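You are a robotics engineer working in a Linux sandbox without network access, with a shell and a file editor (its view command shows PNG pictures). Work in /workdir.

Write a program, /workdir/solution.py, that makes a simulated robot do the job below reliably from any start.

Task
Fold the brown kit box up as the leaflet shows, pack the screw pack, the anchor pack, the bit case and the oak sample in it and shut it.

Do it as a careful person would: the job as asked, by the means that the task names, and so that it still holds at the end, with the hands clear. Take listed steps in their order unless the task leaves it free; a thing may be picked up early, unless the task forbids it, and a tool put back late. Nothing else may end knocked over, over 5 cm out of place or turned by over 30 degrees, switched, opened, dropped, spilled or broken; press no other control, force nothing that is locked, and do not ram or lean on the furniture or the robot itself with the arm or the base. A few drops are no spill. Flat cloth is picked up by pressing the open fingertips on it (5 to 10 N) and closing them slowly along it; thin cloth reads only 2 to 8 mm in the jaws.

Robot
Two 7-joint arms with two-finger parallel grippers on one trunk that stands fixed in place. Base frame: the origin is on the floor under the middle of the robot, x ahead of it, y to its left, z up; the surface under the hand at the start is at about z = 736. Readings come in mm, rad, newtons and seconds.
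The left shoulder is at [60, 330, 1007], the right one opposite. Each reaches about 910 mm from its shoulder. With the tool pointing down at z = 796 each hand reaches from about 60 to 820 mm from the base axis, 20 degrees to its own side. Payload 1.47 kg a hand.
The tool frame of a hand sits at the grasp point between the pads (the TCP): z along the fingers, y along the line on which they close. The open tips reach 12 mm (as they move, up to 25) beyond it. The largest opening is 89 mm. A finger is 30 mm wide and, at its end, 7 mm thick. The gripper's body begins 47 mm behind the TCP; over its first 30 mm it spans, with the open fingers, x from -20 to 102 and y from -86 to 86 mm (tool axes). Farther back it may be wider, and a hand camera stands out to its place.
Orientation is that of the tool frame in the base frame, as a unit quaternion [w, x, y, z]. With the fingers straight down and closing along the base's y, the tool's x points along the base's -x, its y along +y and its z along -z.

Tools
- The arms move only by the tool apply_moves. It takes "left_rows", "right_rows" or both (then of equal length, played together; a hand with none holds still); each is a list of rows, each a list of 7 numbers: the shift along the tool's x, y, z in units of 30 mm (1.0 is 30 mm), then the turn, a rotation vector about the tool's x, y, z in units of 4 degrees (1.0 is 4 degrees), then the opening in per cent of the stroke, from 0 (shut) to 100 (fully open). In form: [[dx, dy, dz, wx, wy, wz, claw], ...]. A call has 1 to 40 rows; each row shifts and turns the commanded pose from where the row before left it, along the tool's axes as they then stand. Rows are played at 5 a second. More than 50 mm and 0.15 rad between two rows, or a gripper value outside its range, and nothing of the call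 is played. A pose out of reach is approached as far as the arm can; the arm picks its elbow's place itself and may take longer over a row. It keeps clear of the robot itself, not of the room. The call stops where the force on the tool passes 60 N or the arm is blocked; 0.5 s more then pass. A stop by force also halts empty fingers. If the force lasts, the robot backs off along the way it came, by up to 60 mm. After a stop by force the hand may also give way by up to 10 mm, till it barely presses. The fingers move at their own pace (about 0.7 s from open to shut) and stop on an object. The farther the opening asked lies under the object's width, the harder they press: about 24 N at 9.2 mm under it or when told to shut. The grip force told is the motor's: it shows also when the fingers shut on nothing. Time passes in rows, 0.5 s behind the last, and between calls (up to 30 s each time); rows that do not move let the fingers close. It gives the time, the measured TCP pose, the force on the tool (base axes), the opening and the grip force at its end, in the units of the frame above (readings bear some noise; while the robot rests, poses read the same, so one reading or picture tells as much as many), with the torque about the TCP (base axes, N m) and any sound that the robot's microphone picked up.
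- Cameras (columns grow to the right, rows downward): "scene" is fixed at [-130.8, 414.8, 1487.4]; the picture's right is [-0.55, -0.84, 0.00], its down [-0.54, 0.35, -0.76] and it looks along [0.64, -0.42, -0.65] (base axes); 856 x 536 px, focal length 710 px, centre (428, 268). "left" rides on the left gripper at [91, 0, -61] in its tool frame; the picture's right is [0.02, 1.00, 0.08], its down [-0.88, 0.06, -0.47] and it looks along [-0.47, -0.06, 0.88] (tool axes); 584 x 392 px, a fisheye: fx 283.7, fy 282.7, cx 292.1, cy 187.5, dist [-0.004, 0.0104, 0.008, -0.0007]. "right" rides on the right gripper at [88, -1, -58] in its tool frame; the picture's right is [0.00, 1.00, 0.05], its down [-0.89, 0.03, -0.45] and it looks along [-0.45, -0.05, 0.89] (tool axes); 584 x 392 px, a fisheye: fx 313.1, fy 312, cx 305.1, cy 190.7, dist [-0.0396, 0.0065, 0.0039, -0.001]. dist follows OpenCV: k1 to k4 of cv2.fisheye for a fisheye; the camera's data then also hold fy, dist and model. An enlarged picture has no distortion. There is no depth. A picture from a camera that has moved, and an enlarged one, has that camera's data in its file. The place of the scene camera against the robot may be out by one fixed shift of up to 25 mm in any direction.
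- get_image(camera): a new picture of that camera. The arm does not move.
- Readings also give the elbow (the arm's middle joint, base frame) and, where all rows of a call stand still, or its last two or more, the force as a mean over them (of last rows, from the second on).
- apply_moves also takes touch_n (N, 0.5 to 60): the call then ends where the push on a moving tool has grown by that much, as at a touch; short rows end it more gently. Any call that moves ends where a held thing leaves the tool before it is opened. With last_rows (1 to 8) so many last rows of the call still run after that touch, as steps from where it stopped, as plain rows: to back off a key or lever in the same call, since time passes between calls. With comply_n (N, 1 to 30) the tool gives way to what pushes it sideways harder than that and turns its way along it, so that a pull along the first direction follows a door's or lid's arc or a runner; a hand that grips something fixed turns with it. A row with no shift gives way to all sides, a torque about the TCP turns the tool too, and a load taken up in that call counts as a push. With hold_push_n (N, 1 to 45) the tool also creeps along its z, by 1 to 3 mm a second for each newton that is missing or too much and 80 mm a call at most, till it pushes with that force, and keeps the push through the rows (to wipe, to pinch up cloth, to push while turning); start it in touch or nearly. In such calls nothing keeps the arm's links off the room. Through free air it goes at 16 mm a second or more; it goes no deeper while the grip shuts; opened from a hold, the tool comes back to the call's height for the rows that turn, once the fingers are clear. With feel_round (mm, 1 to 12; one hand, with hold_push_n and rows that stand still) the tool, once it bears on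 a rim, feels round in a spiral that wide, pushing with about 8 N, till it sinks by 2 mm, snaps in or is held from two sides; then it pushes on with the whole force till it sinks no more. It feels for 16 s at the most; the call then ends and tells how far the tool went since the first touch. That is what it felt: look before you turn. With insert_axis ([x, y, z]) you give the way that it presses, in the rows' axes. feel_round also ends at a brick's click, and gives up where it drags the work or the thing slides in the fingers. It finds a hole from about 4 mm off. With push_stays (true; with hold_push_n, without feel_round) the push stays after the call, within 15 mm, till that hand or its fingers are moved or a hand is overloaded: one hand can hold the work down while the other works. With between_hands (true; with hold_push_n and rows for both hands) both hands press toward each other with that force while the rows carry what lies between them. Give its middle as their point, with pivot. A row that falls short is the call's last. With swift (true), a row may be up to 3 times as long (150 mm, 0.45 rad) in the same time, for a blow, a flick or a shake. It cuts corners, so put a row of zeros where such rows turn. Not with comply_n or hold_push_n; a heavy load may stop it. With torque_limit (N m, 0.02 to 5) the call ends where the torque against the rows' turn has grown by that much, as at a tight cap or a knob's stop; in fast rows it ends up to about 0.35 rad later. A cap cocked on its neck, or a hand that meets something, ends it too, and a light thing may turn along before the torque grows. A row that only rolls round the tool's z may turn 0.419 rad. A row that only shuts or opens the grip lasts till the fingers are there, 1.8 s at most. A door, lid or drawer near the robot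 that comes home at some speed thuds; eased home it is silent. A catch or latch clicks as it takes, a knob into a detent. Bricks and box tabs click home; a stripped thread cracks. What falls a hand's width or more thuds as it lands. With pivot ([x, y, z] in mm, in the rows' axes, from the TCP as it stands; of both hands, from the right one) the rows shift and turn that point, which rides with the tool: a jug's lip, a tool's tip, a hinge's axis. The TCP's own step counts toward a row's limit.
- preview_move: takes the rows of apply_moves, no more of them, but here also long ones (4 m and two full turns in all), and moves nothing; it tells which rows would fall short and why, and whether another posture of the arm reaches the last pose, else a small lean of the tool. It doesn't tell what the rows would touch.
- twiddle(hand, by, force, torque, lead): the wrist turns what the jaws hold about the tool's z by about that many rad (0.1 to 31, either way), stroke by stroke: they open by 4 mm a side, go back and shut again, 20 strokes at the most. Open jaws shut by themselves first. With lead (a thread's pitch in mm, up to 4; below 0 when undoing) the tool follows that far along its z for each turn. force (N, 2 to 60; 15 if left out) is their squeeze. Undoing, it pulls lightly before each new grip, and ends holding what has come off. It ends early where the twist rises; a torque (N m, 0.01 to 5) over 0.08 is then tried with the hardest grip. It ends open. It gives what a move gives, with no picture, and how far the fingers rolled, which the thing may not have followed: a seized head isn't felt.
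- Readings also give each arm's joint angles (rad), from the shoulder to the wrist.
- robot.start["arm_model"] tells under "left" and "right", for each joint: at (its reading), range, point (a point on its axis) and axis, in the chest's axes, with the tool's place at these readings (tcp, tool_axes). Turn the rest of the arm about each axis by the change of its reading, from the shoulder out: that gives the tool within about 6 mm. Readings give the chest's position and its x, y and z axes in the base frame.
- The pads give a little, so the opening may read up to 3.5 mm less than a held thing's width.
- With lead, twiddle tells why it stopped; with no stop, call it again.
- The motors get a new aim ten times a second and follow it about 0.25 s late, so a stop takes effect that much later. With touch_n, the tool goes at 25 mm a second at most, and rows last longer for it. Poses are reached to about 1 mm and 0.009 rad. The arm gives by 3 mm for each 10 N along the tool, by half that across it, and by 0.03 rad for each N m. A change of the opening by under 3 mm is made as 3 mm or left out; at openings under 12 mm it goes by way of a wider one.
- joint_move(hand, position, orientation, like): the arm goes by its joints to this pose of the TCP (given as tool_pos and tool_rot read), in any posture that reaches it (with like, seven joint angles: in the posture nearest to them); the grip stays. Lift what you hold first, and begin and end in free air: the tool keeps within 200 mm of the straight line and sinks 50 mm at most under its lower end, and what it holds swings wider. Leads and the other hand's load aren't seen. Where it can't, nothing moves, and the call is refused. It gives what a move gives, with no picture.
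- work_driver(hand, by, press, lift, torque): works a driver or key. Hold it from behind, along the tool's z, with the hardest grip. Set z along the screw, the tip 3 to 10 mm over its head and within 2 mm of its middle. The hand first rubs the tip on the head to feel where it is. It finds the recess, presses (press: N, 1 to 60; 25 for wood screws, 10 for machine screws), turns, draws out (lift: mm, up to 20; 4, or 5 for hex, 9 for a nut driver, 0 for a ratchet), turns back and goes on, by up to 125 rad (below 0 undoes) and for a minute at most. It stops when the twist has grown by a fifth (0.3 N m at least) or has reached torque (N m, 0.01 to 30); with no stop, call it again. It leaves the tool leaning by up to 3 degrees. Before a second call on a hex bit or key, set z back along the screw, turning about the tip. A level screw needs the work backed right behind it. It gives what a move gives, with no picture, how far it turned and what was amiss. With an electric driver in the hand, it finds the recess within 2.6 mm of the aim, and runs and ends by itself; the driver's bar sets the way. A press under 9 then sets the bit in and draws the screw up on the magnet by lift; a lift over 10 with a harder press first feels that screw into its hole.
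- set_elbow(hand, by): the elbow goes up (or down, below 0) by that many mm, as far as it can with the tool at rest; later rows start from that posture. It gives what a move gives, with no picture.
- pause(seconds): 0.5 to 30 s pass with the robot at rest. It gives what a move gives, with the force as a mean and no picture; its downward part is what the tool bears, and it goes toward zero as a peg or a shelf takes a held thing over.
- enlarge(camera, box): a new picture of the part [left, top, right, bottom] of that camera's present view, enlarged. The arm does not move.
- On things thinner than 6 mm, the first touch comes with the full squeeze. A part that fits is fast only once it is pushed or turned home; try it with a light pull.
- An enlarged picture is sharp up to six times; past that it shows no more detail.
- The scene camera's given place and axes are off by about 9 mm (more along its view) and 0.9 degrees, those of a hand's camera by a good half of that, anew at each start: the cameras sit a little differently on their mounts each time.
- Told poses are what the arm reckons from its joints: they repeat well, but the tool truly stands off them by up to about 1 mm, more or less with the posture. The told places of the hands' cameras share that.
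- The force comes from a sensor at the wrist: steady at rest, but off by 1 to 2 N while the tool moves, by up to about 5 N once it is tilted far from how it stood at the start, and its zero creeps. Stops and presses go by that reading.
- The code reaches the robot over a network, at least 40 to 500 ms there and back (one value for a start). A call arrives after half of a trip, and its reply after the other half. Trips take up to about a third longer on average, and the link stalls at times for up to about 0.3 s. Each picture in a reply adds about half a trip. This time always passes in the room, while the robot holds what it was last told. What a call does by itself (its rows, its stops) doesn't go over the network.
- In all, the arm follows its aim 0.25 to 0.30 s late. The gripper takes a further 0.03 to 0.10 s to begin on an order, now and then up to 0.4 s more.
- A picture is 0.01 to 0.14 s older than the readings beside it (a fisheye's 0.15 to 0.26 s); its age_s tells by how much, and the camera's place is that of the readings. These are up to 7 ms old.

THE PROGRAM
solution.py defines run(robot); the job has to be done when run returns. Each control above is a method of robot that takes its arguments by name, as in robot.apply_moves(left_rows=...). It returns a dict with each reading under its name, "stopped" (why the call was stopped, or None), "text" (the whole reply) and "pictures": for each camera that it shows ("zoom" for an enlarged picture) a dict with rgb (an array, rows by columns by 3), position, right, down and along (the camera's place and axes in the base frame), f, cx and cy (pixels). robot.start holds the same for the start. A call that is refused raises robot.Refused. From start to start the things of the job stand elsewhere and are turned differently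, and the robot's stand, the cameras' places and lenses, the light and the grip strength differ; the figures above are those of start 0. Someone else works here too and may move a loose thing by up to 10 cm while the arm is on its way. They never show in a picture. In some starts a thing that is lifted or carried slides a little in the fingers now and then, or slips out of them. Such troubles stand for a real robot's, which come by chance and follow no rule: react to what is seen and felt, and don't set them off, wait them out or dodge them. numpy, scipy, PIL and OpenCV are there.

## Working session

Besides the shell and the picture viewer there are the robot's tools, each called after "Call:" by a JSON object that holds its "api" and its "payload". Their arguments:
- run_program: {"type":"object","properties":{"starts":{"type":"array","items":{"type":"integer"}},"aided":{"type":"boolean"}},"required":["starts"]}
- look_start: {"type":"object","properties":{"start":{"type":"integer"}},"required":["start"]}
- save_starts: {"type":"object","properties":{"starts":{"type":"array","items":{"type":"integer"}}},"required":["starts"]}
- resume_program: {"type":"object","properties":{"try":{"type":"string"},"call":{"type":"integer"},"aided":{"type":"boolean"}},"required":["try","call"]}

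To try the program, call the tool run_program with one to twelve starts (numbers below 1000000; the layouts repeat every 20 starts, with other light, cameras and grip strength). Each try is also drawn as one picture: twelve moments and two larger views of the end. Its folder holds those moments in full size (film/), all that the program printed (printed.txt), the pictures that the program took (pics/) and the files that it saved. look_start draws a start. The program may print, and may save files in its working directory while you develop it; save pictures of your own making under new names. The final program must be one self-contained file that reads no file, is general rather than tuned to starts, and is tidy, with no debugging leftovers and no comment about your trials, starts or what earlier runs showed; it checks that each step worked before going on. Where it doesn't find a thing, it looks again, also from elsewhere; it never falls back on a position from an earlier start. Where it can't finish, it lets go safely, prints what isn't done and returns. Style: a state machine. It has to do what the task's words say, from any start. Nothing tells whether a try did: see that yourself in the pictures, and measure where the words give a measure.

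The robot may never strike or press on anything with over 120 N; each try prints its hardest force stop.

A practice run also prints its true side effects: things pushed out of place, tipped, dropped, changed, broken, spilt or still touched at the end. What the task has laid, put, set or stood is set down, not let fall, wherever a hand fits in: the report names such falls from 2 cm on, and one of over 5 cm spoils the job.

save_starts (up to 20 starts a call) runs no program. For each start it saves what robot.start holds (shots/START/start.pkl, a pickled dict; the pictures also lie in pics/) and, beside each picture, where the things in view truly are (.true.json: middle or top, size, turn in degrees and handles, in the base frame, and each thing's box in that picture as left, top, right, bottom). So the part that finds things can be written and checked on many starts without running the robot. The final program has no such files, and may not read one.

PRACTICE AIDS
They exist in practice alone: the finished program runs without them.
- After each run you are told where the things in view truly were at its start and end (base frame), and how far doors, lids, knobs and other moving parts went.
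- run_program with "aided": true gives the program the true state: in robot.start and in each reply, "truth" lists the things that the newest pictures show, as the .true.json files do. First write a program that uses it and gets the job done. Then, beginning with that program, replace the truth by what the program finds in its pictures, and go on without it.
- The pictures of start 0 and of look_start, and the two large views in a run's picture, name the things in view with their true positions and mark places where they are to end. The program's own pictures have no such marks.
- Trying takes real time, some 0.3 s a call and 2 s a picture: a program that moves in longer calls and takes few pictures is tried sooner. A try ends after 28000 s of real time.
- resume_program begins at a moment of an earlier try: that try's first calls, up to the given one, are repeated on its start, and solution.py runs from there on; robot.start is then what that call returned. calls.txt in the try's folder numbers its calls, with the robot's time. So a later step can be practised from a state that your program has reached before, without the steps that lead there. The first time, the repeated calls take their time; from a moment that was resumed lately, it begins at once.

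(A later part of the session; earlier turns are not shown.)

Call:
{"api": "run_program", "payload": {"starts": [216,224,222,223,226,227,229,235,237,239], "aided": true}}

```text
start 216: the program ran to its end; ended at 769 s after 372 calls; force stops 0; side effects: none; picture: runs/065_start216/film.png
truly, at the start (base frame, mm): brown kit box middle [414.0, 149.0, 751.0], turned 174.0 degrees; screw pack middle [674.0, -204.0, 758.0], turned 66.0 degrees; brown kit box inside top [414.0, 147.0, 753.0], turned 174.0 degrees; anchor pack middle [637.0, 389.0, 759.0], turned 37.0 degrees; bit case middle [466.0, -331.0, 758.0], turned -6.0 degrees; oak sample middle [522.0, 517.0, 759.0], turned 113.0 degrees; brown kit box lid flap middle [384.0, -142.0, 751.0], turned to 0.0 degrees (shut 90.0, open 0.0); brown kit box lid middle [394.0, -50.0, 751.0], turned to 0.0 degrees (shut 90.0, open 0.0); brown kit box left lid wing middle [519.0, -66.0, 751.0], turned to 0.0 degrees (shut 90.0, open 0.0); brown kit box back wall middle [404.0, 47.0, 751.0], turned to -0.0 degrees (shut 90.0, open 0.0); brown kit box left back ear middle [540.0, 34.0, 751.0], turned to 0.0 degrees (shut 90.0, open 0.0); brown kit box right lid wing middle [268.0, -40.0, 751.0], turned to 0.0 degrees (shut 90.0, open 0.0); brown kit box inner wall middle [431.0, 309.0, 751.0], turned to -0.0 degrees (shut 90.0, open 0.0); brown kit box wall top middle [428.0, 281.0, 751.0], turned to -0.0 degrees (shut 90.0, open 0.0); brown kit box front wall middle [425.0, 251.0, 751.0], turned to -0.0 degrees (shut 90.0, open 0.0); brown kit box right front ear middle [289.0, 267.0, 751.0], turned to -0.0 degrees (shut 90.0, open 0.0)
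truly, at the end (base frame, mm): brown kit box middle [401.0, 70.0, 751.0], turned -178.0 degrees; brown kit box wall top middle [399.0, 143.0, 803.0], turned to 87.6 degrees (shut 90.0, open 0.0); brown kit box front wall middle [399.0, 147.0, 777.0], turned to 89.5 degrees (shut 90.0, open 0.0); brown kit box inner wall middle [399.0, 140.0, 778.0], turned to 91.6 degrees (shut 90.0, open 0.0); brown kit box back wall middle [403.0, -7.0, 777.0], turned to 87.7 degrees (shut 90.0, open 0.0); brown kit box lid flap middle [399.0, 135.0, 778.0], turned to 86.1 degrees (shut 90.0, open 0.0); brown kit box lid middle [401.0, 63.0, 802.0], turned to 93.7 degrees (shut 90.0, open 0.0); brown kit box right lid wing middle [296.0, 63.0, 781.0], turned to 94.2 degrees (shut 90.0, open 0.0); brown kit box right side middle [290.0, 67.0, 777.0], turned to 89.5 degrees (shut 90.0, open 0.0); brown kit box left side middle [512.0, 73.0, 777.0], turned to 89.5 degrees (shut 90.0, open 0.0); leaflet middle [743.0, 115.0, 882.0], turned -79.0 degrees
truly, parts that move: brown kit box lid flap turns from 90 (shut) to 0 (open) degrees: 0 at the start, -1.4 to 105.6 on the way, 86.1 at the end; brown kit box lid turns from 90 (shut) to 0 (open) degrees: 0 at the start, -0.5 to 93.7 on the way, 93.7 at the end; brown kit box left lid wing turns from 90 (shut) to 0 (open) degrees: 0 at the start, 0 to 172 on the way, 94.3 at the end; brown kit box back wall turns from 90 (shut) to 0 (open) degrees: -0 at the start, -0 to 90.5 on the way, 87.7 at the end; brown kit box left back ear turns from 90 (shut) to 0 (open) degrees: 0 at the start, -1.1 to 157 on the way, 89.5 at the end; brown kit box right lid wing turns from 90 (shut) to 0 (open) degrees: 0 at the start, 0 to 172 on the way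, 94.2 at the end; brown kit box inner wall turns from 90 (shut) to 0 (open) degrees: -0 at the start, -1 to 103.8 on the way, 91.6 at the end; brown kit box wall top turns from 90 (shut) to 0 (open) degrees: -0 at the start, -1.3 to 98.6 on the way, 87.6 at the end

start 224: the program ran to its end; ended at 728 s after 380 calls; force stops 0; side effects: none; picture: runs/065_start224/film.png
truly, at the start (base frame, mm): brown kit box middle [631.0, -71.0, 748.0], turned 3.0 degrees; screw pack middle [603.0, -355.0, 756.0], turned -3.0 degrees; brown kit box inside top [631.0, -70.0, 749.0], turned 3.0 degrees; anchor pack middle [503.0, -345.0, 756.0], turned 78.0 degrees; bit case middle [512.0, 363.0, 755.0], turned 66.0 degrees; oak sample middle [887.0, 219.0, 755.0], turned 4.0 degrees; brown kit box left front ear middle [512.0, -177.0, 748.0], turned to -0.0 degrees (shut 90.0, open 0.0); brown kit box left lid wing middle [509.0, 120.0, 748.0], turned to 0.0 degrees (shut 90.0, open 0.0); brown kit box inner wall middle [638.0, -226.0, 748.0], turned to -0.0 degrees (shut 90.0, open 0.0); brown kit box wall top middle [637.0, -198.0, 748.0], turned to -0.0 degrees (shut 90.0, open 0.0); brown kit box front wall middle [636.0, -170.0, 748.0], turned to -0.0 degrees (shut 90.0, open 0.0); brown kit box left back ear middle [503.0, 22.0, 748.0], turned to 0.0 degrees (shut 90.0, open 0.0); brown kit box lid flap middle [618.0, 211.0, 748.0], turned to 0.0 degrees (shut 90.0, open 0.0); brown kit box left side middle [508.0, -77.0, 748.0], turned to 0.0 degrees (shut 90.0, open 0.0); brown kit box lid middle [622.0, 122.0, 748.0], turned to 0.0 degrees (shut 90.0, open 0.0); brown kit box back wall middle [627.0, 28.0, 748.0], turned to -0.0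 degrees (shut 90.0, open 0.0)
truly, at the end (base frame, mm): brown kit box wall top middle [521.0, -183.0, 797.0], turned to 86.9 degrees (shut 90.0, open 0.0); brown kit box front wall middle [521.0, -186.0, 773.0], turned to 89.4 degrees (shut 90.0, open 0.0); brown kit box back wall middle [523.0, -36.0, 773.0], turned to 87.4 degrees (shut 90.0, open 0.0); brown kit box inner wall middle [521.0, -179.0, 773.0], turned to 92.3 degrees (shut 90.0, open 0.0); brown kit box lid flap middle [521.0, -175.0, 776.0], turned to 86.8 degrees (shut 90.0, open 0.0); brown kit box lid middle [522.0, -104.0, 797.0], turned to 92.8 degrees (shut 90.0, open 0.0); brown kit box left lid wing middle [428.0, -106.0, 778.0], turned to 91.3 degrees (shut 90.0, open 0.0); brown kit box left side middle [423.0, -111.0, 773.0], turned to 89.2 degrees (shut 90.0, open 0.0); brown kit box right side middle [621.0, -112.0, 773.0], turned to 89.2 degrees (shut 90.0, open 0.0)
truly, parts that move: brown kit box left front ear turns from 90 (shut) to 0 (open) degrees: -0 at the start, -0 to 151.4 on the way, 89.6 at the end; brown kit box left lid wing turns from 90 (shut) to 0 (open) degrees: 0 at the start, -0.7 to 167.2 on the way, 91.3 at the end; brown kit box inner wall turns from 90 (shut) to 0 (open) degrees: -0 at the start, -1.1 to 109.1 on the way, 92.3 at the end; brown kit box wall top turns from 90 (shut) to 0 (open) degrees: -0 at the start, -1.4 to 98.2 on the way, 86.9 at the end; brown kit box front wall turns from 90 (shut) to 0 (open) degrees: -0 at the start, -0 to 90.5 on the way, 89.4 at the end; brown kit box left back ear turns from 90 (shut) to 0 (open) degrees: 0 at the start, 0 to 157.5 on the way, 89.5 at the end; brown kit box lid flap turns from 90 (shut) to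 0 (open) degrees: 0 at the start, -0.9 to 103.8 on the way, 86.8 at the end; brown kit box left side turns from 90 (shut) to 0 (open) degrees: 0 at the start, 0 to 133 on the way, 89.2 at the end

start 222: the program ran to its end; ended at 750 s after 455 calls; force stops 0; side effects: none; picture: runs/065_start222/film.png
truly, at the start (base frame, mm): brown kit box middle [498.0, 156.0, 748.0], turned -167.0 degrees; screw pack middle [618.0, -263.0, 756.0], turned -82.0 degrees; brown kit box inside top [498.0, 155.0, 749.0], turned -167.0 degrees; anchor pack middle [641.0, 471.0, 756.0], turned -150.0 degrees; bit case middle [451.0, -201.0, 754.0], turned 8.0 degrees; oak sample middle [553.0, 408.0, 755.0], turned -153.0 degrees; brown kit box right lid wing middle [426.0, -73.0, 748.0], turned to 0.0 degrees (shut 90.0, open 0.0); brown kit box lid middle [544.0, -43.0, 748.0], turned to 0.0 degrees (shut 90.0, open 0.0); brown kit box right back ear middle [394.0, 25.0, 748.0], turned to 0.0 degrees (shut 90.0, open 0.0); brown kit box back wall middle [521.0, 54.0, 748.0], turned to -0.0 degrees (shut 90.0, open 0.0); brown kit box lid flap middle [565.0, -136.0, 748.0], turned to 0.0 degrees (shut 90.0, open 0.0); brown kit box right side middle [370.0, 127.0, 748.0], turned to 0.0 degrees (shut 90.0, open 0.0); brown kit box left lid wing middle [663.0, -19.0, 748.0], turned to 0.0 degrees (shut 90.0, open 0.0); brown kit box left back ear middle [649.0, 84.0, 748.0], turned to 0.0 degrees (shut 90.0, open 0.0); brown kit box inner wall middle [463.0, 308.0, 748.0], turned to -0.0 degrees (shut 90.0, open 0.0); brown kit box wall top middle [469.0, 284.0, 748.0], turned to -0.0 degrees (shut 90.0, open 0.0)
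truly, at the end (base frame, mm): brown kit box middle [475.0, 120.0, 748.0], turned 179.0 degrees; screw pack middle [412.0, 140.0, 759.0], turned -91.0 degrees; brown kit box inside top [475.0, 119.0, 749.0], turned 179.0 degrees; anchor pack middle [541.0, 137.0, 759.0], turned -91.0 degrees; bit case middle [477.0, 70.0, 757.0], turned 0.0 degrees; oak sample middle [480.0, 140.0, 758.0], turned -91.0 degrees; brown kit box lid flap middle [474.0, 49.0, 944.0], turned to 47.3 degrees (shut 90.0, open 0.0); brown kit box lid middle [474.0, 21.0, 858.0], turned to 50.8 degrees (shut 90.0, open 0.0); brown kit box right lid wing middle [369.0, 40.0, 858.0], turned to 87.6 degrees (shut 90.0, open 0.0); brown kit box left lid wing middle [579.0, 37.0, 858.0], turned to 87.6 degrees (shut 90.0, open 0.0); brown kit box wall top middle [476.0, 200.0, 792.0], turned to 89.2 degrees (shut 90.0, open 0.0); brown kit box back wall middle [474.0, 23.0, 765.0], turned to 48.8 degrees (shut 90.0, open 0.0); brown kit box front wall middle [476.0, 203.0, 770.0], turned to 89.3 degrees (shut 90.0, open 0.0); brown kit box inner wall middle [476.0, 196.0, 771.0], turned to 89.9 degrees (shut 90.0, open 0.0); brown kit box right back ear middle [390.0, 42.0, 770.0], turned to 88.5 degrees (shut 90.0, open 0.0); brown kit box left back ear middle [558.0, 40.0, 770.0], turned to 88.9 degrees (shut 90.0, open 0.0)
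truly, parts that move: brown kit box right lid wing turns from 90 (shut) to 0 (open) degrees: 0 at the start, -0.1 to 163.8 on the way, 87.6 at the end; brown kit box lid turns from 90 (shut) to 0 (open) degrees: 0 at the start, -0.6 to 90.1 on the way, 50.8 at the end; brown kit box right back ear turns from 90 (shut) to 0 (open) degrees: 0 at the start, 0 to 157.2 on the way, 88.5 at the end; brown kit box back wall turns from 90 (shut) to 0 (open) degrees: -0 at the start, -0 to 90.6 on the way, 48.8 at the end; brown kit box lid flap turns from 90 (shut) to 0 (open) degrees: 0 at the start, -0.5 to 88.6 on the way, 47.3 at the end; brown kit box right side turns from 90 (shut) to 0 (open) degrees: 0 at the start, 0 to 132.9 on the way, 89.8 at the end; brown kit box left lid wing turns from 90 (shut) to 0 (open) degrees: 0 at the start, 0 to 163.3 on the way, 87.6 at the end; brown kit box left back ear turns from 90 (shut) to 0 (open) degrees: 0 at the start, 0 to 157.7 on the way, 88.9 at the end
Stopped, because the lid did not stay shut. Not done: shutting the lid.

start 223: the program ran to its end; ended at 709 s after 393 calls; force stops 0; side effects: none; picture: runs/065_start223/film.png
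truly, at the start (base frame, mm): brown kit box middle [486.0, 91.0, 748.0], turned -168.0 degrees; screw pack middle [857.0, -294.0, 755.0], turned 70.0 degrees; brown kit box inside top [486.0, 89.0, 749.0], turned -168.0 degrees; anchor pack middle [483.0, 365.0, 756.0], turned -35.0 degrees; bit case middle [579.0, -437.0, 754.0], turned -143.0 degrees; oak sample middle [514.0, 510.0, 755.0], turned 24.0 degrees; brown kit box right lid wing middle [415.0, -139.0, 748.0], turned to 0.0 degrees (shut 90.0, open 0.0); brown kit box lid middle [529.0, -112.0, 748.0], turned to 0.0 degrees (shut 90.0, open 0.0); brown kit box right back ear middle [384.0, -39.0, 748.0], turned to 0.0 degrees (shut 90.0, open 0.0); brown kit box back wall middle [508.0, -13.0, 748.0], turned to -0.0 degrees (shut 90.0, open 0.0); brown kit box inner wall middle [453.0, 245.0, 748.0], turned to 0.0 degrees (shut 90.0, open 0.0); brown kit box wall top middle [458.0, 221.0, 748.0], turned to -0.0 degrees (shut 90.0, open 0.0); brown kit box lid flap middle [549.0, -207.0, 748.0], turned to 0.0 degrees (shut 90.0, open 0.0); brown kit box front wall middle [463.0, 196.0, 748.0], turned to -0.0 degrees (shut 90.0, open 0.0); brown kit box right front ear middle [339.0, 173.0, 748.0], turned to -0.0 degrees (shut 90.0, open 0.0); brown kit box left lid wing middle [643.0, -91.0, 748.0], turned to 0.0 degrees (shut 90.0, open 0.0)
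truly, at the end (base frame, mm): brown kit box inside top [489.0, 81.0, 749.0], turned -179.0 degrees; brown kit box wall top middle [488.0, 164.0, 793.0], turned to 86.2 degrees (shut 90.0, open 0.0); brown kit box back wall middle [490.0, -3.0, 770.0], turned to 87.2 degrees (shut 90.0, open 0.0); brown kit box front wall middle [488.0, 167.0, 770.0], turned to 89.3 degrees (shut 90.0, open 0.0); brown kit box inner wall middle [488.0, 160.0, 771.0], turned to 92.8 degrees (shut 90.0, open 0.0); brown kit box lid flap middle [488.0, 155.0, 771.0], turned to 85.5 degrees (shut 90.0, open 0.0); brown kit box lid middle [489.0, 76.0, 791.0], turned to 94.1 degrees (shut 90.0, open 0.0); brown kit box right lid wing middle [389.0, 77.0, 774.0], turned to 88.7 degrees (shut 90.0, open 0.0); brown kit box left lid wing middle [589.0, 79.0, 774.0], turned to 89.4 degrees (shut 90.0, open 0.0); brown kit box right side middle [384.0, 82.0, 770.0], turned to 89.4 degrees (shut 90.0, open 0.0); brown kit box left side middle [593.0, 84.0, 770.0], turned to 89.4 degrees (shut 90.0, open 0.0)
truly, parts that move: brown kit box right lid wing turns from 90 (shut) to 0 (open) degrees: 0 at the start, -0.1 to 164.3 on the way, 88.7 at the end; brown kit box lid turns from 90 (shut) to 0 (open) degrees: 0 at the start, -0.7 to 94.1 on the way, 94.1 at the end; brown kit box right back ear turns from 90 (shut) to 0 (open) degrees: 0 at the start, 0 to 157.9 on the way, 89.4 at the end; brown kit box back wall turns from 90 (shut) to 0 (open) degrees: -0 at the start, -0 to 90.6 on the way, 87.2 at the end; brown kit box inner wall turns from 90 (shut) to 0 (open) degrees: 0 at the start, -0.7 to 109.3 on the way, 92.8 at the end; brown kit box wall top turns from 90 (shut) to 0 (open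) degrees: -0 at the start, -1.1 to 98.5 on the way, 86.2 at the end; brown kit box lid flap turns from 90 (shut) to 0 (open) degrees: 0 at the start, -0.3 to 96.3 on the way, 85.5 at the end; brown kit box front wall turns from 90 (shut) to 0 (open) degrees: -0 at the start, -0 to 90.6 on the way, 89.3 at the end

start 226: the program ran to its end; ended at 740 s after 391 calls; force stops 0; side effects: none; picture: runs/065_start226/film.png
truly, at the start (base frame, mm): brown kit box middle [442.0, 105.0, 751.0], turned 156.0 degrees; screw pack middle [453.0, -406.0, 758.0], turned 65.0 degrees; brown kit box inside top [441.0, 104.0, 753.0], turned 156.0 degrees; anchor pack middle [479.0, 351.0, 759.0], turned -14.0 degrees; bit case middle [378.0, -266.0, 759.0], turned 27.0 degrees; oak sample middle [591.0, 391.0, 759.0], turned -157.0 degrees; brown kit box left lid wing middle [476.0, -122.0, 751.0], turned to 0.0 degrees (shut 90.0, open 0.0); brown kit box left back ear middle [525.0, -39.0, 751.0], turned to 0.0 degrees (shut 90.0, open 0.0); brown kit box lid middle [363.0, -68.0, 751.0], turned to -0.0 degrees (shut 90.0, open 0.0); brown kit box back wall middle [401.0, 16.0, 751.0], turned to -0.0 degrees (shut 90.0, open 0.0); brown kit box lid flap middle [327.0, -148.0, 751.0], turned to 0.0 degrees (shut 90.0, open 0.0); brown kit box left side middle [565.0, 49.0, 751.0], turned to 0.0 degrees (shut 90.0, open 0.0); brown kit box right lid wing middle [248.0, -19.0, 751.0], turned to 0.0 degrees (shut 90.0, open 0.0); brown kit box front wall middle [482.0, 194.0, 751.0], turned to -0.0 degrees (shut 90.0, open 0.0); brown kit box right front ear middle [360.0, 253.0, 751.0], turned to -0.0 degrees (shut 90.0, open 0.0); brown kit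 box wall top middle [493.0, 219.0, 751.0], turned to -0.0 degrees (shut 90.0, open 0.0)
truly, at the end (base frame, mm): brown kit box middle [435.0, 91.0, 751.0], turned -177.0 degrees; brown kit box wall top middle [432.0, 161.0, 800.0], turned to 87.4 degrees (shut 90.0, open 0.0); brown kit box front wall middle [432.0, 165.0, 776.0], turned to 89.4 degrees (shut 90.0, open 0.0); brown kit box back wall middle [439.0, 17.0, 775.0], turned to 87.5 degrees (shut 90.0, open 0.0); brown kit box inner wall middle [432.0, 158.0, 776.0], turned to 91.7 degrees (shut 90.0, open 0.0); brown kit box lid flap middle [432.0, 153.0, 776.0], turned to 85.6 degrees (shut 90.0, open 0.0); brown kit box lid middle [435.0, 84.0, 797.0], turned to 94.1 degrees (shut 90.0, open 0.0); brown kit box right lid wing middle [330.0, 82.0, 779.0], turned to 94.2 degrees (shut 90.0, open 0.0); brown kit box right side middle [324.0, 86.0, 775.0], turned to 89.5 degrees (shut 90.0, open 0.0); brown kit box left side middle [547.0, 97.0, 775.0], turned to 89.5 degrees (shut 90.0, open 0.0)
truly, parts that move: brown kit box left lid wing turns from 90 (shut) to 0 (open) degrees: 0 at the start, 0 to 172 on the way, 94.5 at the end; brown kit box left back ear turns from 90 (shut) to 0 (open) degrees: 0 at the start, -1.8 to 158 on the way, 89.5 at the end; brown kit box lid turns from 90 (shut) to 0 (open) degrees: -0 at the start, -0.3 to 94.1 on the way, 94.1 at the end; brown kit box back wall turns from 90 (shut) to 0 (open) degrees: -0 at the start, -0.1 to 90.5 on the way, 87.5 at the end; brown kit box lid flap turns from 90 (shut) to 0 (open) degrees: 0 at the start, -1.2 to 104.8 on the way, 85.6 at the end; brown kit box left side turns from 90 (shut) to 0 (open) degrees: 0 at the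 start, 0 to 135.3 on the way, 89.5 at the end; brown kit box right lid wing turns from 90 (shut) to 0 (open) degrees: 0 at the start, -1.3 to 171.8 on the way, 94.2 at the end; brown kit box front wall turns from 90 (shut) to 0 (open) degrees: -0 at the start, -0 to 90.5 on the way, 89.4 at the end

start 227: the program ran to its end; ended at 843 s after 465 calls; force stops 0; side effects: none; picture: runs/065_start227/film.png
truly, at the start (base frame, mm): brown kit box middle [412.0, 17.0, 749.0], turned -174.0 degrees; screw pack middle [368.0, 461.0, 756.0], turned 68.0 degrees; brown kit box inside top [412.0, 15.0, 751.0], turned -174.0 degrees; anchor pack middle [508.0, -349.0, 757.0], turned 48.0 degrees; bit case middle [779.0, -264.0, 756.0], turned -19.0 degrees; oak sample middle [351.0, 278.0, 757.0], turned 75.0 degrees; brown kit box inner wall middle [397.0, 171.0, 749.0], turned to 0.0 degrees (shut 90.0, open 0.0); brown kit box wall top middle [400.0, 145.0, 749.0], turned to -0.0 degrees (shut 90.0, open 0.0); brown kit box front wall middle [402.0, 119.0, 749.0], turned to -0.0 degrees (shut 90.0, open 0.0); brown kit box lid middle [431.0, -182.0, 749.0], turned to 0.0 degrees (shut 90.0, open 0.0); brown kit box left front ear middle [525.0, 133.0, 749.0], turned to -0.0 degrees (shut 90.0, open 0.0); brown kit box back wall middle [422.0, -85.0, 749.0], turned to -0.0 degrees (shut 90.0, open 0.0); brown kit box left lid wing middle [545.0, -173.0, 749.0], turned to 0.0 degrees (shut 90.0, open 0.0); brown kit box right front ear middle [278.0, 110.0, 749.0], turned to -0.0 degrees (shut 90.0, open 0.0); brown kit box left back ear middle [545.0, -72.0, 749.0], turned to 0.0 degrees (shut 90.0, open 0.0); brown kit box lid flap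 middle [440.0, -274.0, 749.0], turned to 0.0 degrees (shut 90.0, open 0.0)
truly, at the end (base frame, mm): brown kit box wall top middle [437.0, 127.0, 795.0], turned to 87.9 degrees (shut 90.0, open 0.0); brown kit box front wall middle [437.0, 131.0, 772.0], turned to 89.4 degrees (shut 90.0, open 0.0); brown kit box back wall middle [441.0, -29.0, 772.0], turned to 87.3 degrees (shut 90.0, open 0.0); brown kit box inner wall middle [437.0, 124.0, 773.0], turned to 91.2 degrees (shut 90.0, open 0.0); brown kit box lid flap middle [437.0, 119.0, 774.0], turned to 86.2 degrees (shut 90.0, open 0.0); brown kit box lid middle [439.0, 44.0, 794.0], turned to 93.4 degrees (shut 90.0, open 0.0); brown kit box right side middle [338.0, 49.0, 772.0], turned to 89.6 degrees (shut 90.0, open 0.0); brown kit box left side middle [540.0, 54.0, 772.0], turned to 89.3 degrees (shut 90.0, open 0.0); leaflet middle [799.0, 119.0, 880.0], turned -76.0 degrees
truly, parts that move: brown kit box inner wall turns from 90 (shut) to 0 (open) degrees: 0 at the start, -1.4 to 109.6 on the way, 91.2 at the end; brown kit box wall top turns from 90 (shut) to 0 (open) degrees: -0 at the start, -1.4 to 98.5 on the way, 87.9 at the end; brown kit box front wall turns from 90 (shut) to 0 (open) degrees: -0 at the start, -0 to 90.6 on the way, 89.4 at the end; brown kit box lid turns from 90 (shut) to 0 (open) degrees: 0 at the start, -0.5 to 93.4 on the way, 93.4 at the end; brown kit box left front ear turns from 90 (shut) to 0 (open) degrees: -0 at the start, -0.7 to 148.8 on the way, 89.6 at the end; brown kit box back wall turns from 90 (shut) to 0 (open) degrees: -0 at the start, -0 to 90.6 on the way, 87.3 at the end; brown kit box left lid wing turns from 90 (shut) to 0 (open) degrees: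 0 at the start, 0 to 169.3 on the way, 92.2 at the end; brown kit box right front ear turns from 90 (shut) to 0 (open) degrees: -0 at the start, -0 to 151.7 on the way, 89.6 at the end

start 229: the program ran to its end; ended at 803 s after 398 calls; force stops 0; side effects: none; picture: runs/065_start229/film.png
truly, at the start (base frame, mm): brown kit box middle [612.0, 43.0, 751.0], turned 171.0 degrees; screw pack middle [568.0, -360.0, 759.0], turned -109.0 degrees; brown kit box inside top [611.0, 41.0, 753.0], turned 171.0 degrees; anchor pack middle [488.0, 306.0, 758.0], turned 123.0 degrees; bit case middle [734.0, -392.0, 758.0], turned -176.0 degrees; oak sample middle [679.0, 296.0, 759.0], turned -111.0 degrees; brown kit box right lid wing middle [467.0, -131.0, 751.0], turned to 0.0 degrees (shut 90.0, open 0.0); brown kit box right front ear middle [504.0, 163.0, 751.0], turned to -0.0 degrees (shut 90.0, open 0.0); brown kit box right side middle [488.0, 63.0, 751.0], turned to 0.0 degrees (shut 90.0, open 0.0); brown kit box lid flap middle [567.0, -235.0, 751.0], turned to 0.0 degrees (shut 90.0, open 0.0); brown kit box lid middle [581.0, -147.0, 751.0], turned to 0.0 degrees (shut 90.0, open 0.0); brown kit box right back ear middle [472.0, -34.0, 751.0], turned to 0.0 degrees (shut 90.0, open 0.0); brown kit box front wall middle [627.0, 141.0, 751.0], turned to -0.0 degrees (shut 90.0, open 0.0); brown kit box wall top middle [631.0, 167.0, 751.0], turned to -0.0 degrees (shut 90.0, open 0.0); brown kit box inner wall middle [636.0, 193.0, 751.0], turned to 0.0 degrees (shut 90.0, open 0.0); brown kit box back wall middle [596.0, -54.0, 751.0], turned to -0.0 degrees (shut 90.0, open 0.0)
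truly, at the end (base frame, mm): brown kit box wall top middle [537.0, 176.0, 798.0], turned to 87.5 degrees (shut 90.0, open 0.0); brown kit box front wall middle [537.0, 179.0, 775.0], turned to 89.4 degrees (shut 90.0, open 0.0); brown kit box inner wall middle [537.0, 172.0, 776.0], turned to 91.6 degrees (shut 90.0, open 0.0); brown kit box back wall middle [538.0, 27.0, 775.0], turned to 87.5 degrees (shut 90.0, open 0.0); brown kit box lid middle [537.0, 96.0, 795.0], turned to 95.0 degrees (shut 90.0, open 0.0); brown kit box right side middle [435.0, 103.0, 775.0], turned to 89.6 degrees (shut 90.0, open 0.0); brown kit box left side middle [639.0, 104.0, 775.0], turned to 89.6 degrees (shut 90.0, open 0.0)
truly, parts that move: brown kit box right lid wing turns from 90 (shut) to 0 (open) degrees: 0 at the start, -1 to 166 on the way, 90.6 at the end; brown kit box right front ear turns from 90 (shut) to 0 (open) degrees: -0 at the start, -0 to 152 on the way, 89.6 at the end; brown kit box right side turns from 90 (shut) to 0 (open) degrees: 0 at the start, 0 to 133.4 on the way, 89.6 at the end; brown kit box lid flap turns from 90 (shut) to 0 (open) degrees: 0 at the start, -1 to 100 on the way, 84.7 at the end; brown kit box lid turns from 90 (shut) to 0 (open) degrees: 0 at the start, -0.4 to 95 on the way, 95 at the end; brown kit box right back ear turns from 90 (shut) to 0 (open) degrees: 0 at the start, 0 to 158.6 on the way, 89.4 at the end; brown kit box front wall turns from 90 (shut) to 0 (open) degrees: -0 at the start, -0 to 90.5 on the way, 89.4 at the end; brown kit box wall top turns from 90 (shut) to 0 (open) degrees: -0 at the start, -1.4 to 98.4 on the way, 87.5 at the end

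start 235: the program ran to its end; ended at 675 s after 376 calls; force stops 0; side effects: none; picture: runs/065_start235/film.png
truly, at the start (base frame, mm): brown kit box middle [496.0, 125.0, 736.0], turned -169.0 degrees; screw pack middle [577.0, 429.0, 744.0], turned -114.0 degrees; brown kit box inside top [496.0, 123.0, 738.0], turned -169.0 degrees; anchor pack middle [559.0, 606.0, 744.0], turned 2.0 degrees; bit case middle [357.0, -214.0, 744.0], turned 88.0 degrees; oak sample middle [529.0, -340.0, 744.0], turned -179.0 degrees; brown kit box right lid wing middle [419.0, -98.0, 736.0], turned to 0.0 degrees (shut 90.0, open 0.0); brown kit box lid middle [535.0, -72.0, 736.0], turned to 0.0 degrees (shut 90.0, open 0.0); brown kit box right back ear middle [389.0, -1.0, 736.0], turned to 0.0 degrees (shut 90.0, open 0.0); brown kit box back wall middle [516.0, 24.0, 736.0], turned to -0.0 degrees (shut 90.0, open 0.0); brown kit box inner wall middle [465.0, 281.0, 736.0], turned to -0.0 degrees (shut 90.0, open 0.0); brown kit box wall top middle [470.0, 254.0, 736.0], turned to -0.0 degrees (shut 90.0, open 0.0); brown kit box front wall middle [476.0, 226.0, 736.0], turned to -0.0 degrees (shut 90.0, open 0.0); brown kit box lid flap middle [553.0, -164.0, 736.0], turned to 0.0 degrees (shut 90.0, open 0.0); brown kit box right front ear middle [349.0, 203.0, 736.0], turned to -0.0 degrees (shut 90.0, open 0.0); brown kit box right side middle [369.0, 100.0, 736.0], turned to 0.0 degrees (shut 90.0, open 0.0)
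truly, at the end (base frame, mm): brown kit box wall top middle [525.0, 158.0, 786.0], turned to 88.0 degrees (shut 90.0, open 0.0); brown kit box back wall middle [526.0, 3.0, 761.0], turned to 87.6 degrees (shut 90.0, open 0.0); brown kit box front wall middle [525.0, 162.0, 761.0], turned to 89.4 degrees (shut 90.0, open 0.0); brown kit box inner wall middle [525.0, 154.0, 762.0], turned to 91.2 degrees (shut 90.0, open 0.0); brown kit box lid middle [526.0, 76.0, 782.0], turned to 95.0 degrees (shut 90.0, open 0.0); brown kit box right lid wing middle [427.0, 77.0, 763.0], turned to 92.6 degrees (shut 90.0, open 0.0); brown kit box left lid wing middle [626.0, 79.0, 763.0], turned to 90.2 degrees (shut 90.0, open 0.0); brown kit box right side middle [421.0, 82.0, 761.0], turned to 89.7 degrees (shut 90.0, open 0.0); brown kit box left side middle [630.0, 84.0, 761.0], turned to 89.7 degrees (shut 90.0, open 0.0); leaflet middle [822.0, 94.0, 868.0], turned -87.0 degrees
truly, parts that move: brown kit box right lid wing turns from 90 (shut) to 0 (open) degrees: 0 at the start, -0.7 to 170.3 on the way, 92.6 at the end; brown kit box lid turns from 90 (shut) to 0 (open) degrees: 0 at the start, -0.6 to 95 on the way, 95 at the end; brown kit box right back ear turns from 90 (shut) to 0 (open) degrees: 0 at the start, -0.1 to 157.8 on the way, 89.5 at the end; brown kit box back wall turns from 90 (shut) to 0 (open) degrees: -0 at the start, -0 to 90.5 on the way, 87.6 at the end; brown kit box inner wall turns from 90 (shut) to 0 (open) degrees: -0 at the start, -0.8 to 109.1 on the way, 91.2 at the end; brown kit box wall top turns from 90 (shut) to 0 (open) degrees: -0 at the start, -1.1 to 98.4 on the way, 88 at the end; brown kit box front wall turns from 90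 (shut) to 0 (open) degrees: -0 at the start, -0 to 90.5 on the way, 89.4 at the end; brown kit box lid flap turns from 90 (shut) to 0 (open) degrees: 0 at the start, -0.5 to 100.5 on the way, 84.7 at the end

start 237: the program ran to its end; ended at 811 s after 414 calls; force stops 1, the hardest at 67 N; side effects: none; picture: runs/065_start237/film.png
truly, at the start (base frame, mm): brown kit box middle [430.0, 271.0, 734.0], turned -171.0 degrees; screw pack middle [633.0, -189.0, 741.0], turned 149.0 degrees; brown kit box inside top [430.0, 270.0, 735.0], turned -171.0 degrees; anchor pack middle [365.0, 520.0, 742.0], turned -167.0 degrees; bit case middle [411.0, -159.0, 740.0], turned 18.0 degrees; oak sample middle [646.0, 513.0, 741.0], turned -22.0 degrees; brown kit box inner wall middle [408.0, 417.0, 734.0], turned to 0.0 degrees (shut 90.0, open 0.0); brown kit box wall top middle [412.0, 393.0, 734.0], turned to -0.0 degrees (shut 90.0, open 0.0); brown kit box front wall middle [416.0, 367.0, 734.0], turned to -0.0 degrees (shut 90.0, open 0.0); brown kit box left front ear middle [545.0, 392.0, 734.0], turned to -0.0 degrees (shut 90.0, open 0.0); brown kit box lid flap middle [471.0, -1.0, 734.0], turned to 0.0 degrees (shut 90.0, open 0.0); brown kit box right lid wing middle [339.0, 64.0, 734.0], turned to 0.0 degrees (shut 90.0, open 0.0); brown kit box left side middle [560.0, 291.0, 734.0], turned to 0.0 degrees (shut 90.0, open 0.0); brown kit box lid middle [458.0, 85.0, 734.0], turned to 0.0 degrees (shut 90.0, open 0.0); brown kit box right front ear middle [285.0, 353.0, 734.0], turned to -0.0 degrees (shut 90.0, open 0.0); brown kit box right back ear middle [315.0, 157.0, 734.0], turned to 0.0 degrees (shut 90.0, open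 0.0)
truly, at the end (base frame, mm): brown kit box inside top [447.0, 184.0, 735.0], turned -178.0 degrees; brown kit box wall top middle [445.0, 256.0, 778.0], turned to 89.8 degrees (shut 90.0, open 0.0); brown kit box front wall middle [445.0, 260.0, 756.0], turned to 89.3 degrees (shut 90.0, open 0.0); brown kit box back wall middle [449.0, 110.0, 756.0], turned to 87.3 degrees (shut 90.0, open 0.0); brown kit box inner wall middle [445.0, 253.0, 756.0], turned to 89.3 degrees (shut 90.0, open 0.0); brown kit box lid flap middle [445.0, 248.0, 755.0], turned to 84.9 degrees (shut 90.0, open 0.0); brown kit box lid middle [447.0, 178.0, 776.0], turned to 94.7 degrees (shut 90.0, open 0.0); brown kit box right lid wing middle [342.0, 177.0, 759.0], turned to 90.3 degrees (shut 90.0, open 0.0); brown kit box left lid wing middle [552.0, 183.0, 759.0], turned to 89.3 degrees (shut 90.0, open 0.0); brown kit box right side middle [337.0, 182.0, 756.0], turned to 89.5 degrees (shut 90.0, open 0.0); brown kit box left side middle [556.0, 188.0, 756.0], turned to 89.5 degrees (shut 90.0, open 0.0); leaflet middle [775.0, 231.0, 865.0], turned -97.0 degrees
truly, parts that move: brown kit box inner wall turns from 90 (shut) to 0 (open) degrees: 0 at the start, -0.5 to 99.6 on the way, 89.3 at the end; brown kit box wall top turns from 90 (shut) to 0 (open) degrees: -0 at the start, -0.8 to 98.6 on the way, 89.8 at the end; brown kit box front wall turns from 90 (shut) to 0 (open) degrees: -0 at the start, -0 to 90.6 on the way, 89.3 at the end; brown kit box left front ear turns from 90 (shut) to 0 (open) degrees: -0 at the start, -0.1 to 150.8 on the way, 89.6 at the end; brown kit box lid flap turns from 90 (shut) to 0 (open) degrees: 0 at the start, -1.2 to 97.7 on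 the way, 84.9 at the end; brown kit box right lid wing turns from 90 (shut) to 0 (open) degrees: 0 at the start, -0.5 to 165.4 on the way, 90.3 at the end; brown kit box left side turns from 90 (shut) to 0 (open) degrees: 0 at the start, 0 to 134 on the way, 89.5 at the end; brown kit box lid turns from 90 (shut) to 0 (open) degrees: 0 at the start, -0.6 to 94.7 on the way, 94.7 at the end

start 239: the program ran to its end; ended at 821 s after 483 calls; force stops 1, the hardest at 61 N; side effects: none; picture: runs/065_start239/film.png
truly, at the start (base frame, mm): brown kit box middle [410.0, 167.0, 740.0], turned 169.0 degrees; screw pack middle [589.0, 433.0, 748.0], turned -69.0 degrees; brown kit box inside top [410.0, 165.0, 742.0], turned 169.0 degrees; anchor pack middle [465.0, -294.0, 748.0], turned -85.0 degrees; bit case middle [363.0, -195.0, 747.0], turned 153.0 degrees; oak sample middle [588.0, 560.0, 748.0], turned 90.0 degrees; brown kit box left lid wing middle [485.0, -65.0, 740.0], turned to 0.0 degrees (shut 90.0, open 0.0); brown kit box lid middle [371.0, -40.0, 740.0], turned to 0.0 degrees (shut 90.0, open 0.0); brown kit box left back ear middle [515.0, 37.0, 740.0], turned to 0.0 degrees (shut 90.0, open 0.0); brown kit box back wall middle [390.0, 61.0, 740.0], turned to -0.0 degrees (shut 90.0, open 0.0); brown kit box lid flap middle [352.0, -136.0, 740.0], turned to 0.0 degrees (shut 90.0, open 0.0); brown kit box right lid wing middle [255.0, -21.0, 740.0], turned to 0.0 degrees (shut 90.0, open 0.0); brown kit box left side middle [535.0, 143.0, 740.0], turned to 0.0 degrees (shut 90.0, open 0.0); brown kit box inner wall middle [441.0, 328.0, 740.0], turned to -0.0 degrees (shut 90.0, open 0.0); brown kit box right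 back ear middle [265.0, 85.0, 740.0], turned to 0.0 degrees (shut 90.0, open 0.0); brown kit box wall top middle [436.0, 300.0, 740.0], turned to -0.0 degrees (shut 90.0, open 0.0)
truly, at the end (base frame, mm): brown kit box inside top [444.0, 184.0, 742.0], turned -180.0 degrees; brown kit box wall top middle [443.0, 266.0, 790.0], turned to 89.6 degrees (shut 90.0, open 0.0); brown kit box front wall middle [443.0, 269.0, 765.0], turned to 89.4 degrees (shut 90.0, open 0.0); brown kit box back wall middle [444.0, 102.0, 765.0], turned to 87.7 degrees (shut 90.0, open 0.0); brown kit box inner wall middle [443.0, 262.0, 766.0], turned to 89.6 degrees (shut 90.0, open 0.0); brown kit box lid flap middle [443.0, 257.0, 763.0], turned to 84.9 degrees (shut 90.0, open 0.0); brown kit box lid middle [444.0, 179.0, 787.0], turned to 94.8 degrees (shut 90.0, open 0.0); brown kit box right lid wing middle [347.0, 181.0, 768.0], turned to 92.4 degrees (shut 90.0, open 0.0); brown kit box right side middle [341.0, 185.0, 765.0], turned to 89.6 degrees (shut 90.0, open 0.0); brown kit box left side middle [546.0, 187.0, 765.0], turned to 89.6 degrees (shut 90.0, open 0.0); leaflet middle [758.0, 128.0, 872.0], turned -90.0 degrees
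truly, parts that move: brown kit box left lid wing turns from 90 (shut) to 0 (open) degrees: 0 at the start, 0 to 170.9 on the way, 93.2 at the end; brown kit box lid turns from 90 (shut) to 0 (open) degrees: 0 at the start, -0.8 to 94.8 on the way, 94.8 at the end; brown kit box left back ear turns from 90 (shut) to 0 (open) degrees: 0 at the start, -4.2 to 156.2 on the way, 89.6 at the end; brown kit box back wall turns from 90 (shut) to 0 (open) degrees: -0 at the start, -0 to 90.5 on the way, 87.7 at the end; brown kit box lid flap turns from 90 (shut) to 0 (open) degrees: 0 at the start, -1.2 to 103.7 on the way, 84.9 at the end; brown kit box right lid wing turns from 90 (shut) to 0 (open) degrees: 0 at the start, -1.1 to 169.2 on the way, 92.4 at the end; brown kit box left side turns from 90 (shut) to 0 (open) degrees: 0 at the start, 0 to 136.5 on the way, 89.6 at the end; brown kit box inner wall turns from 90 (shut) to 0 (open) degrees: -0 at the start, -3.2 to 102.8 on the way, 89.6 at the end
```

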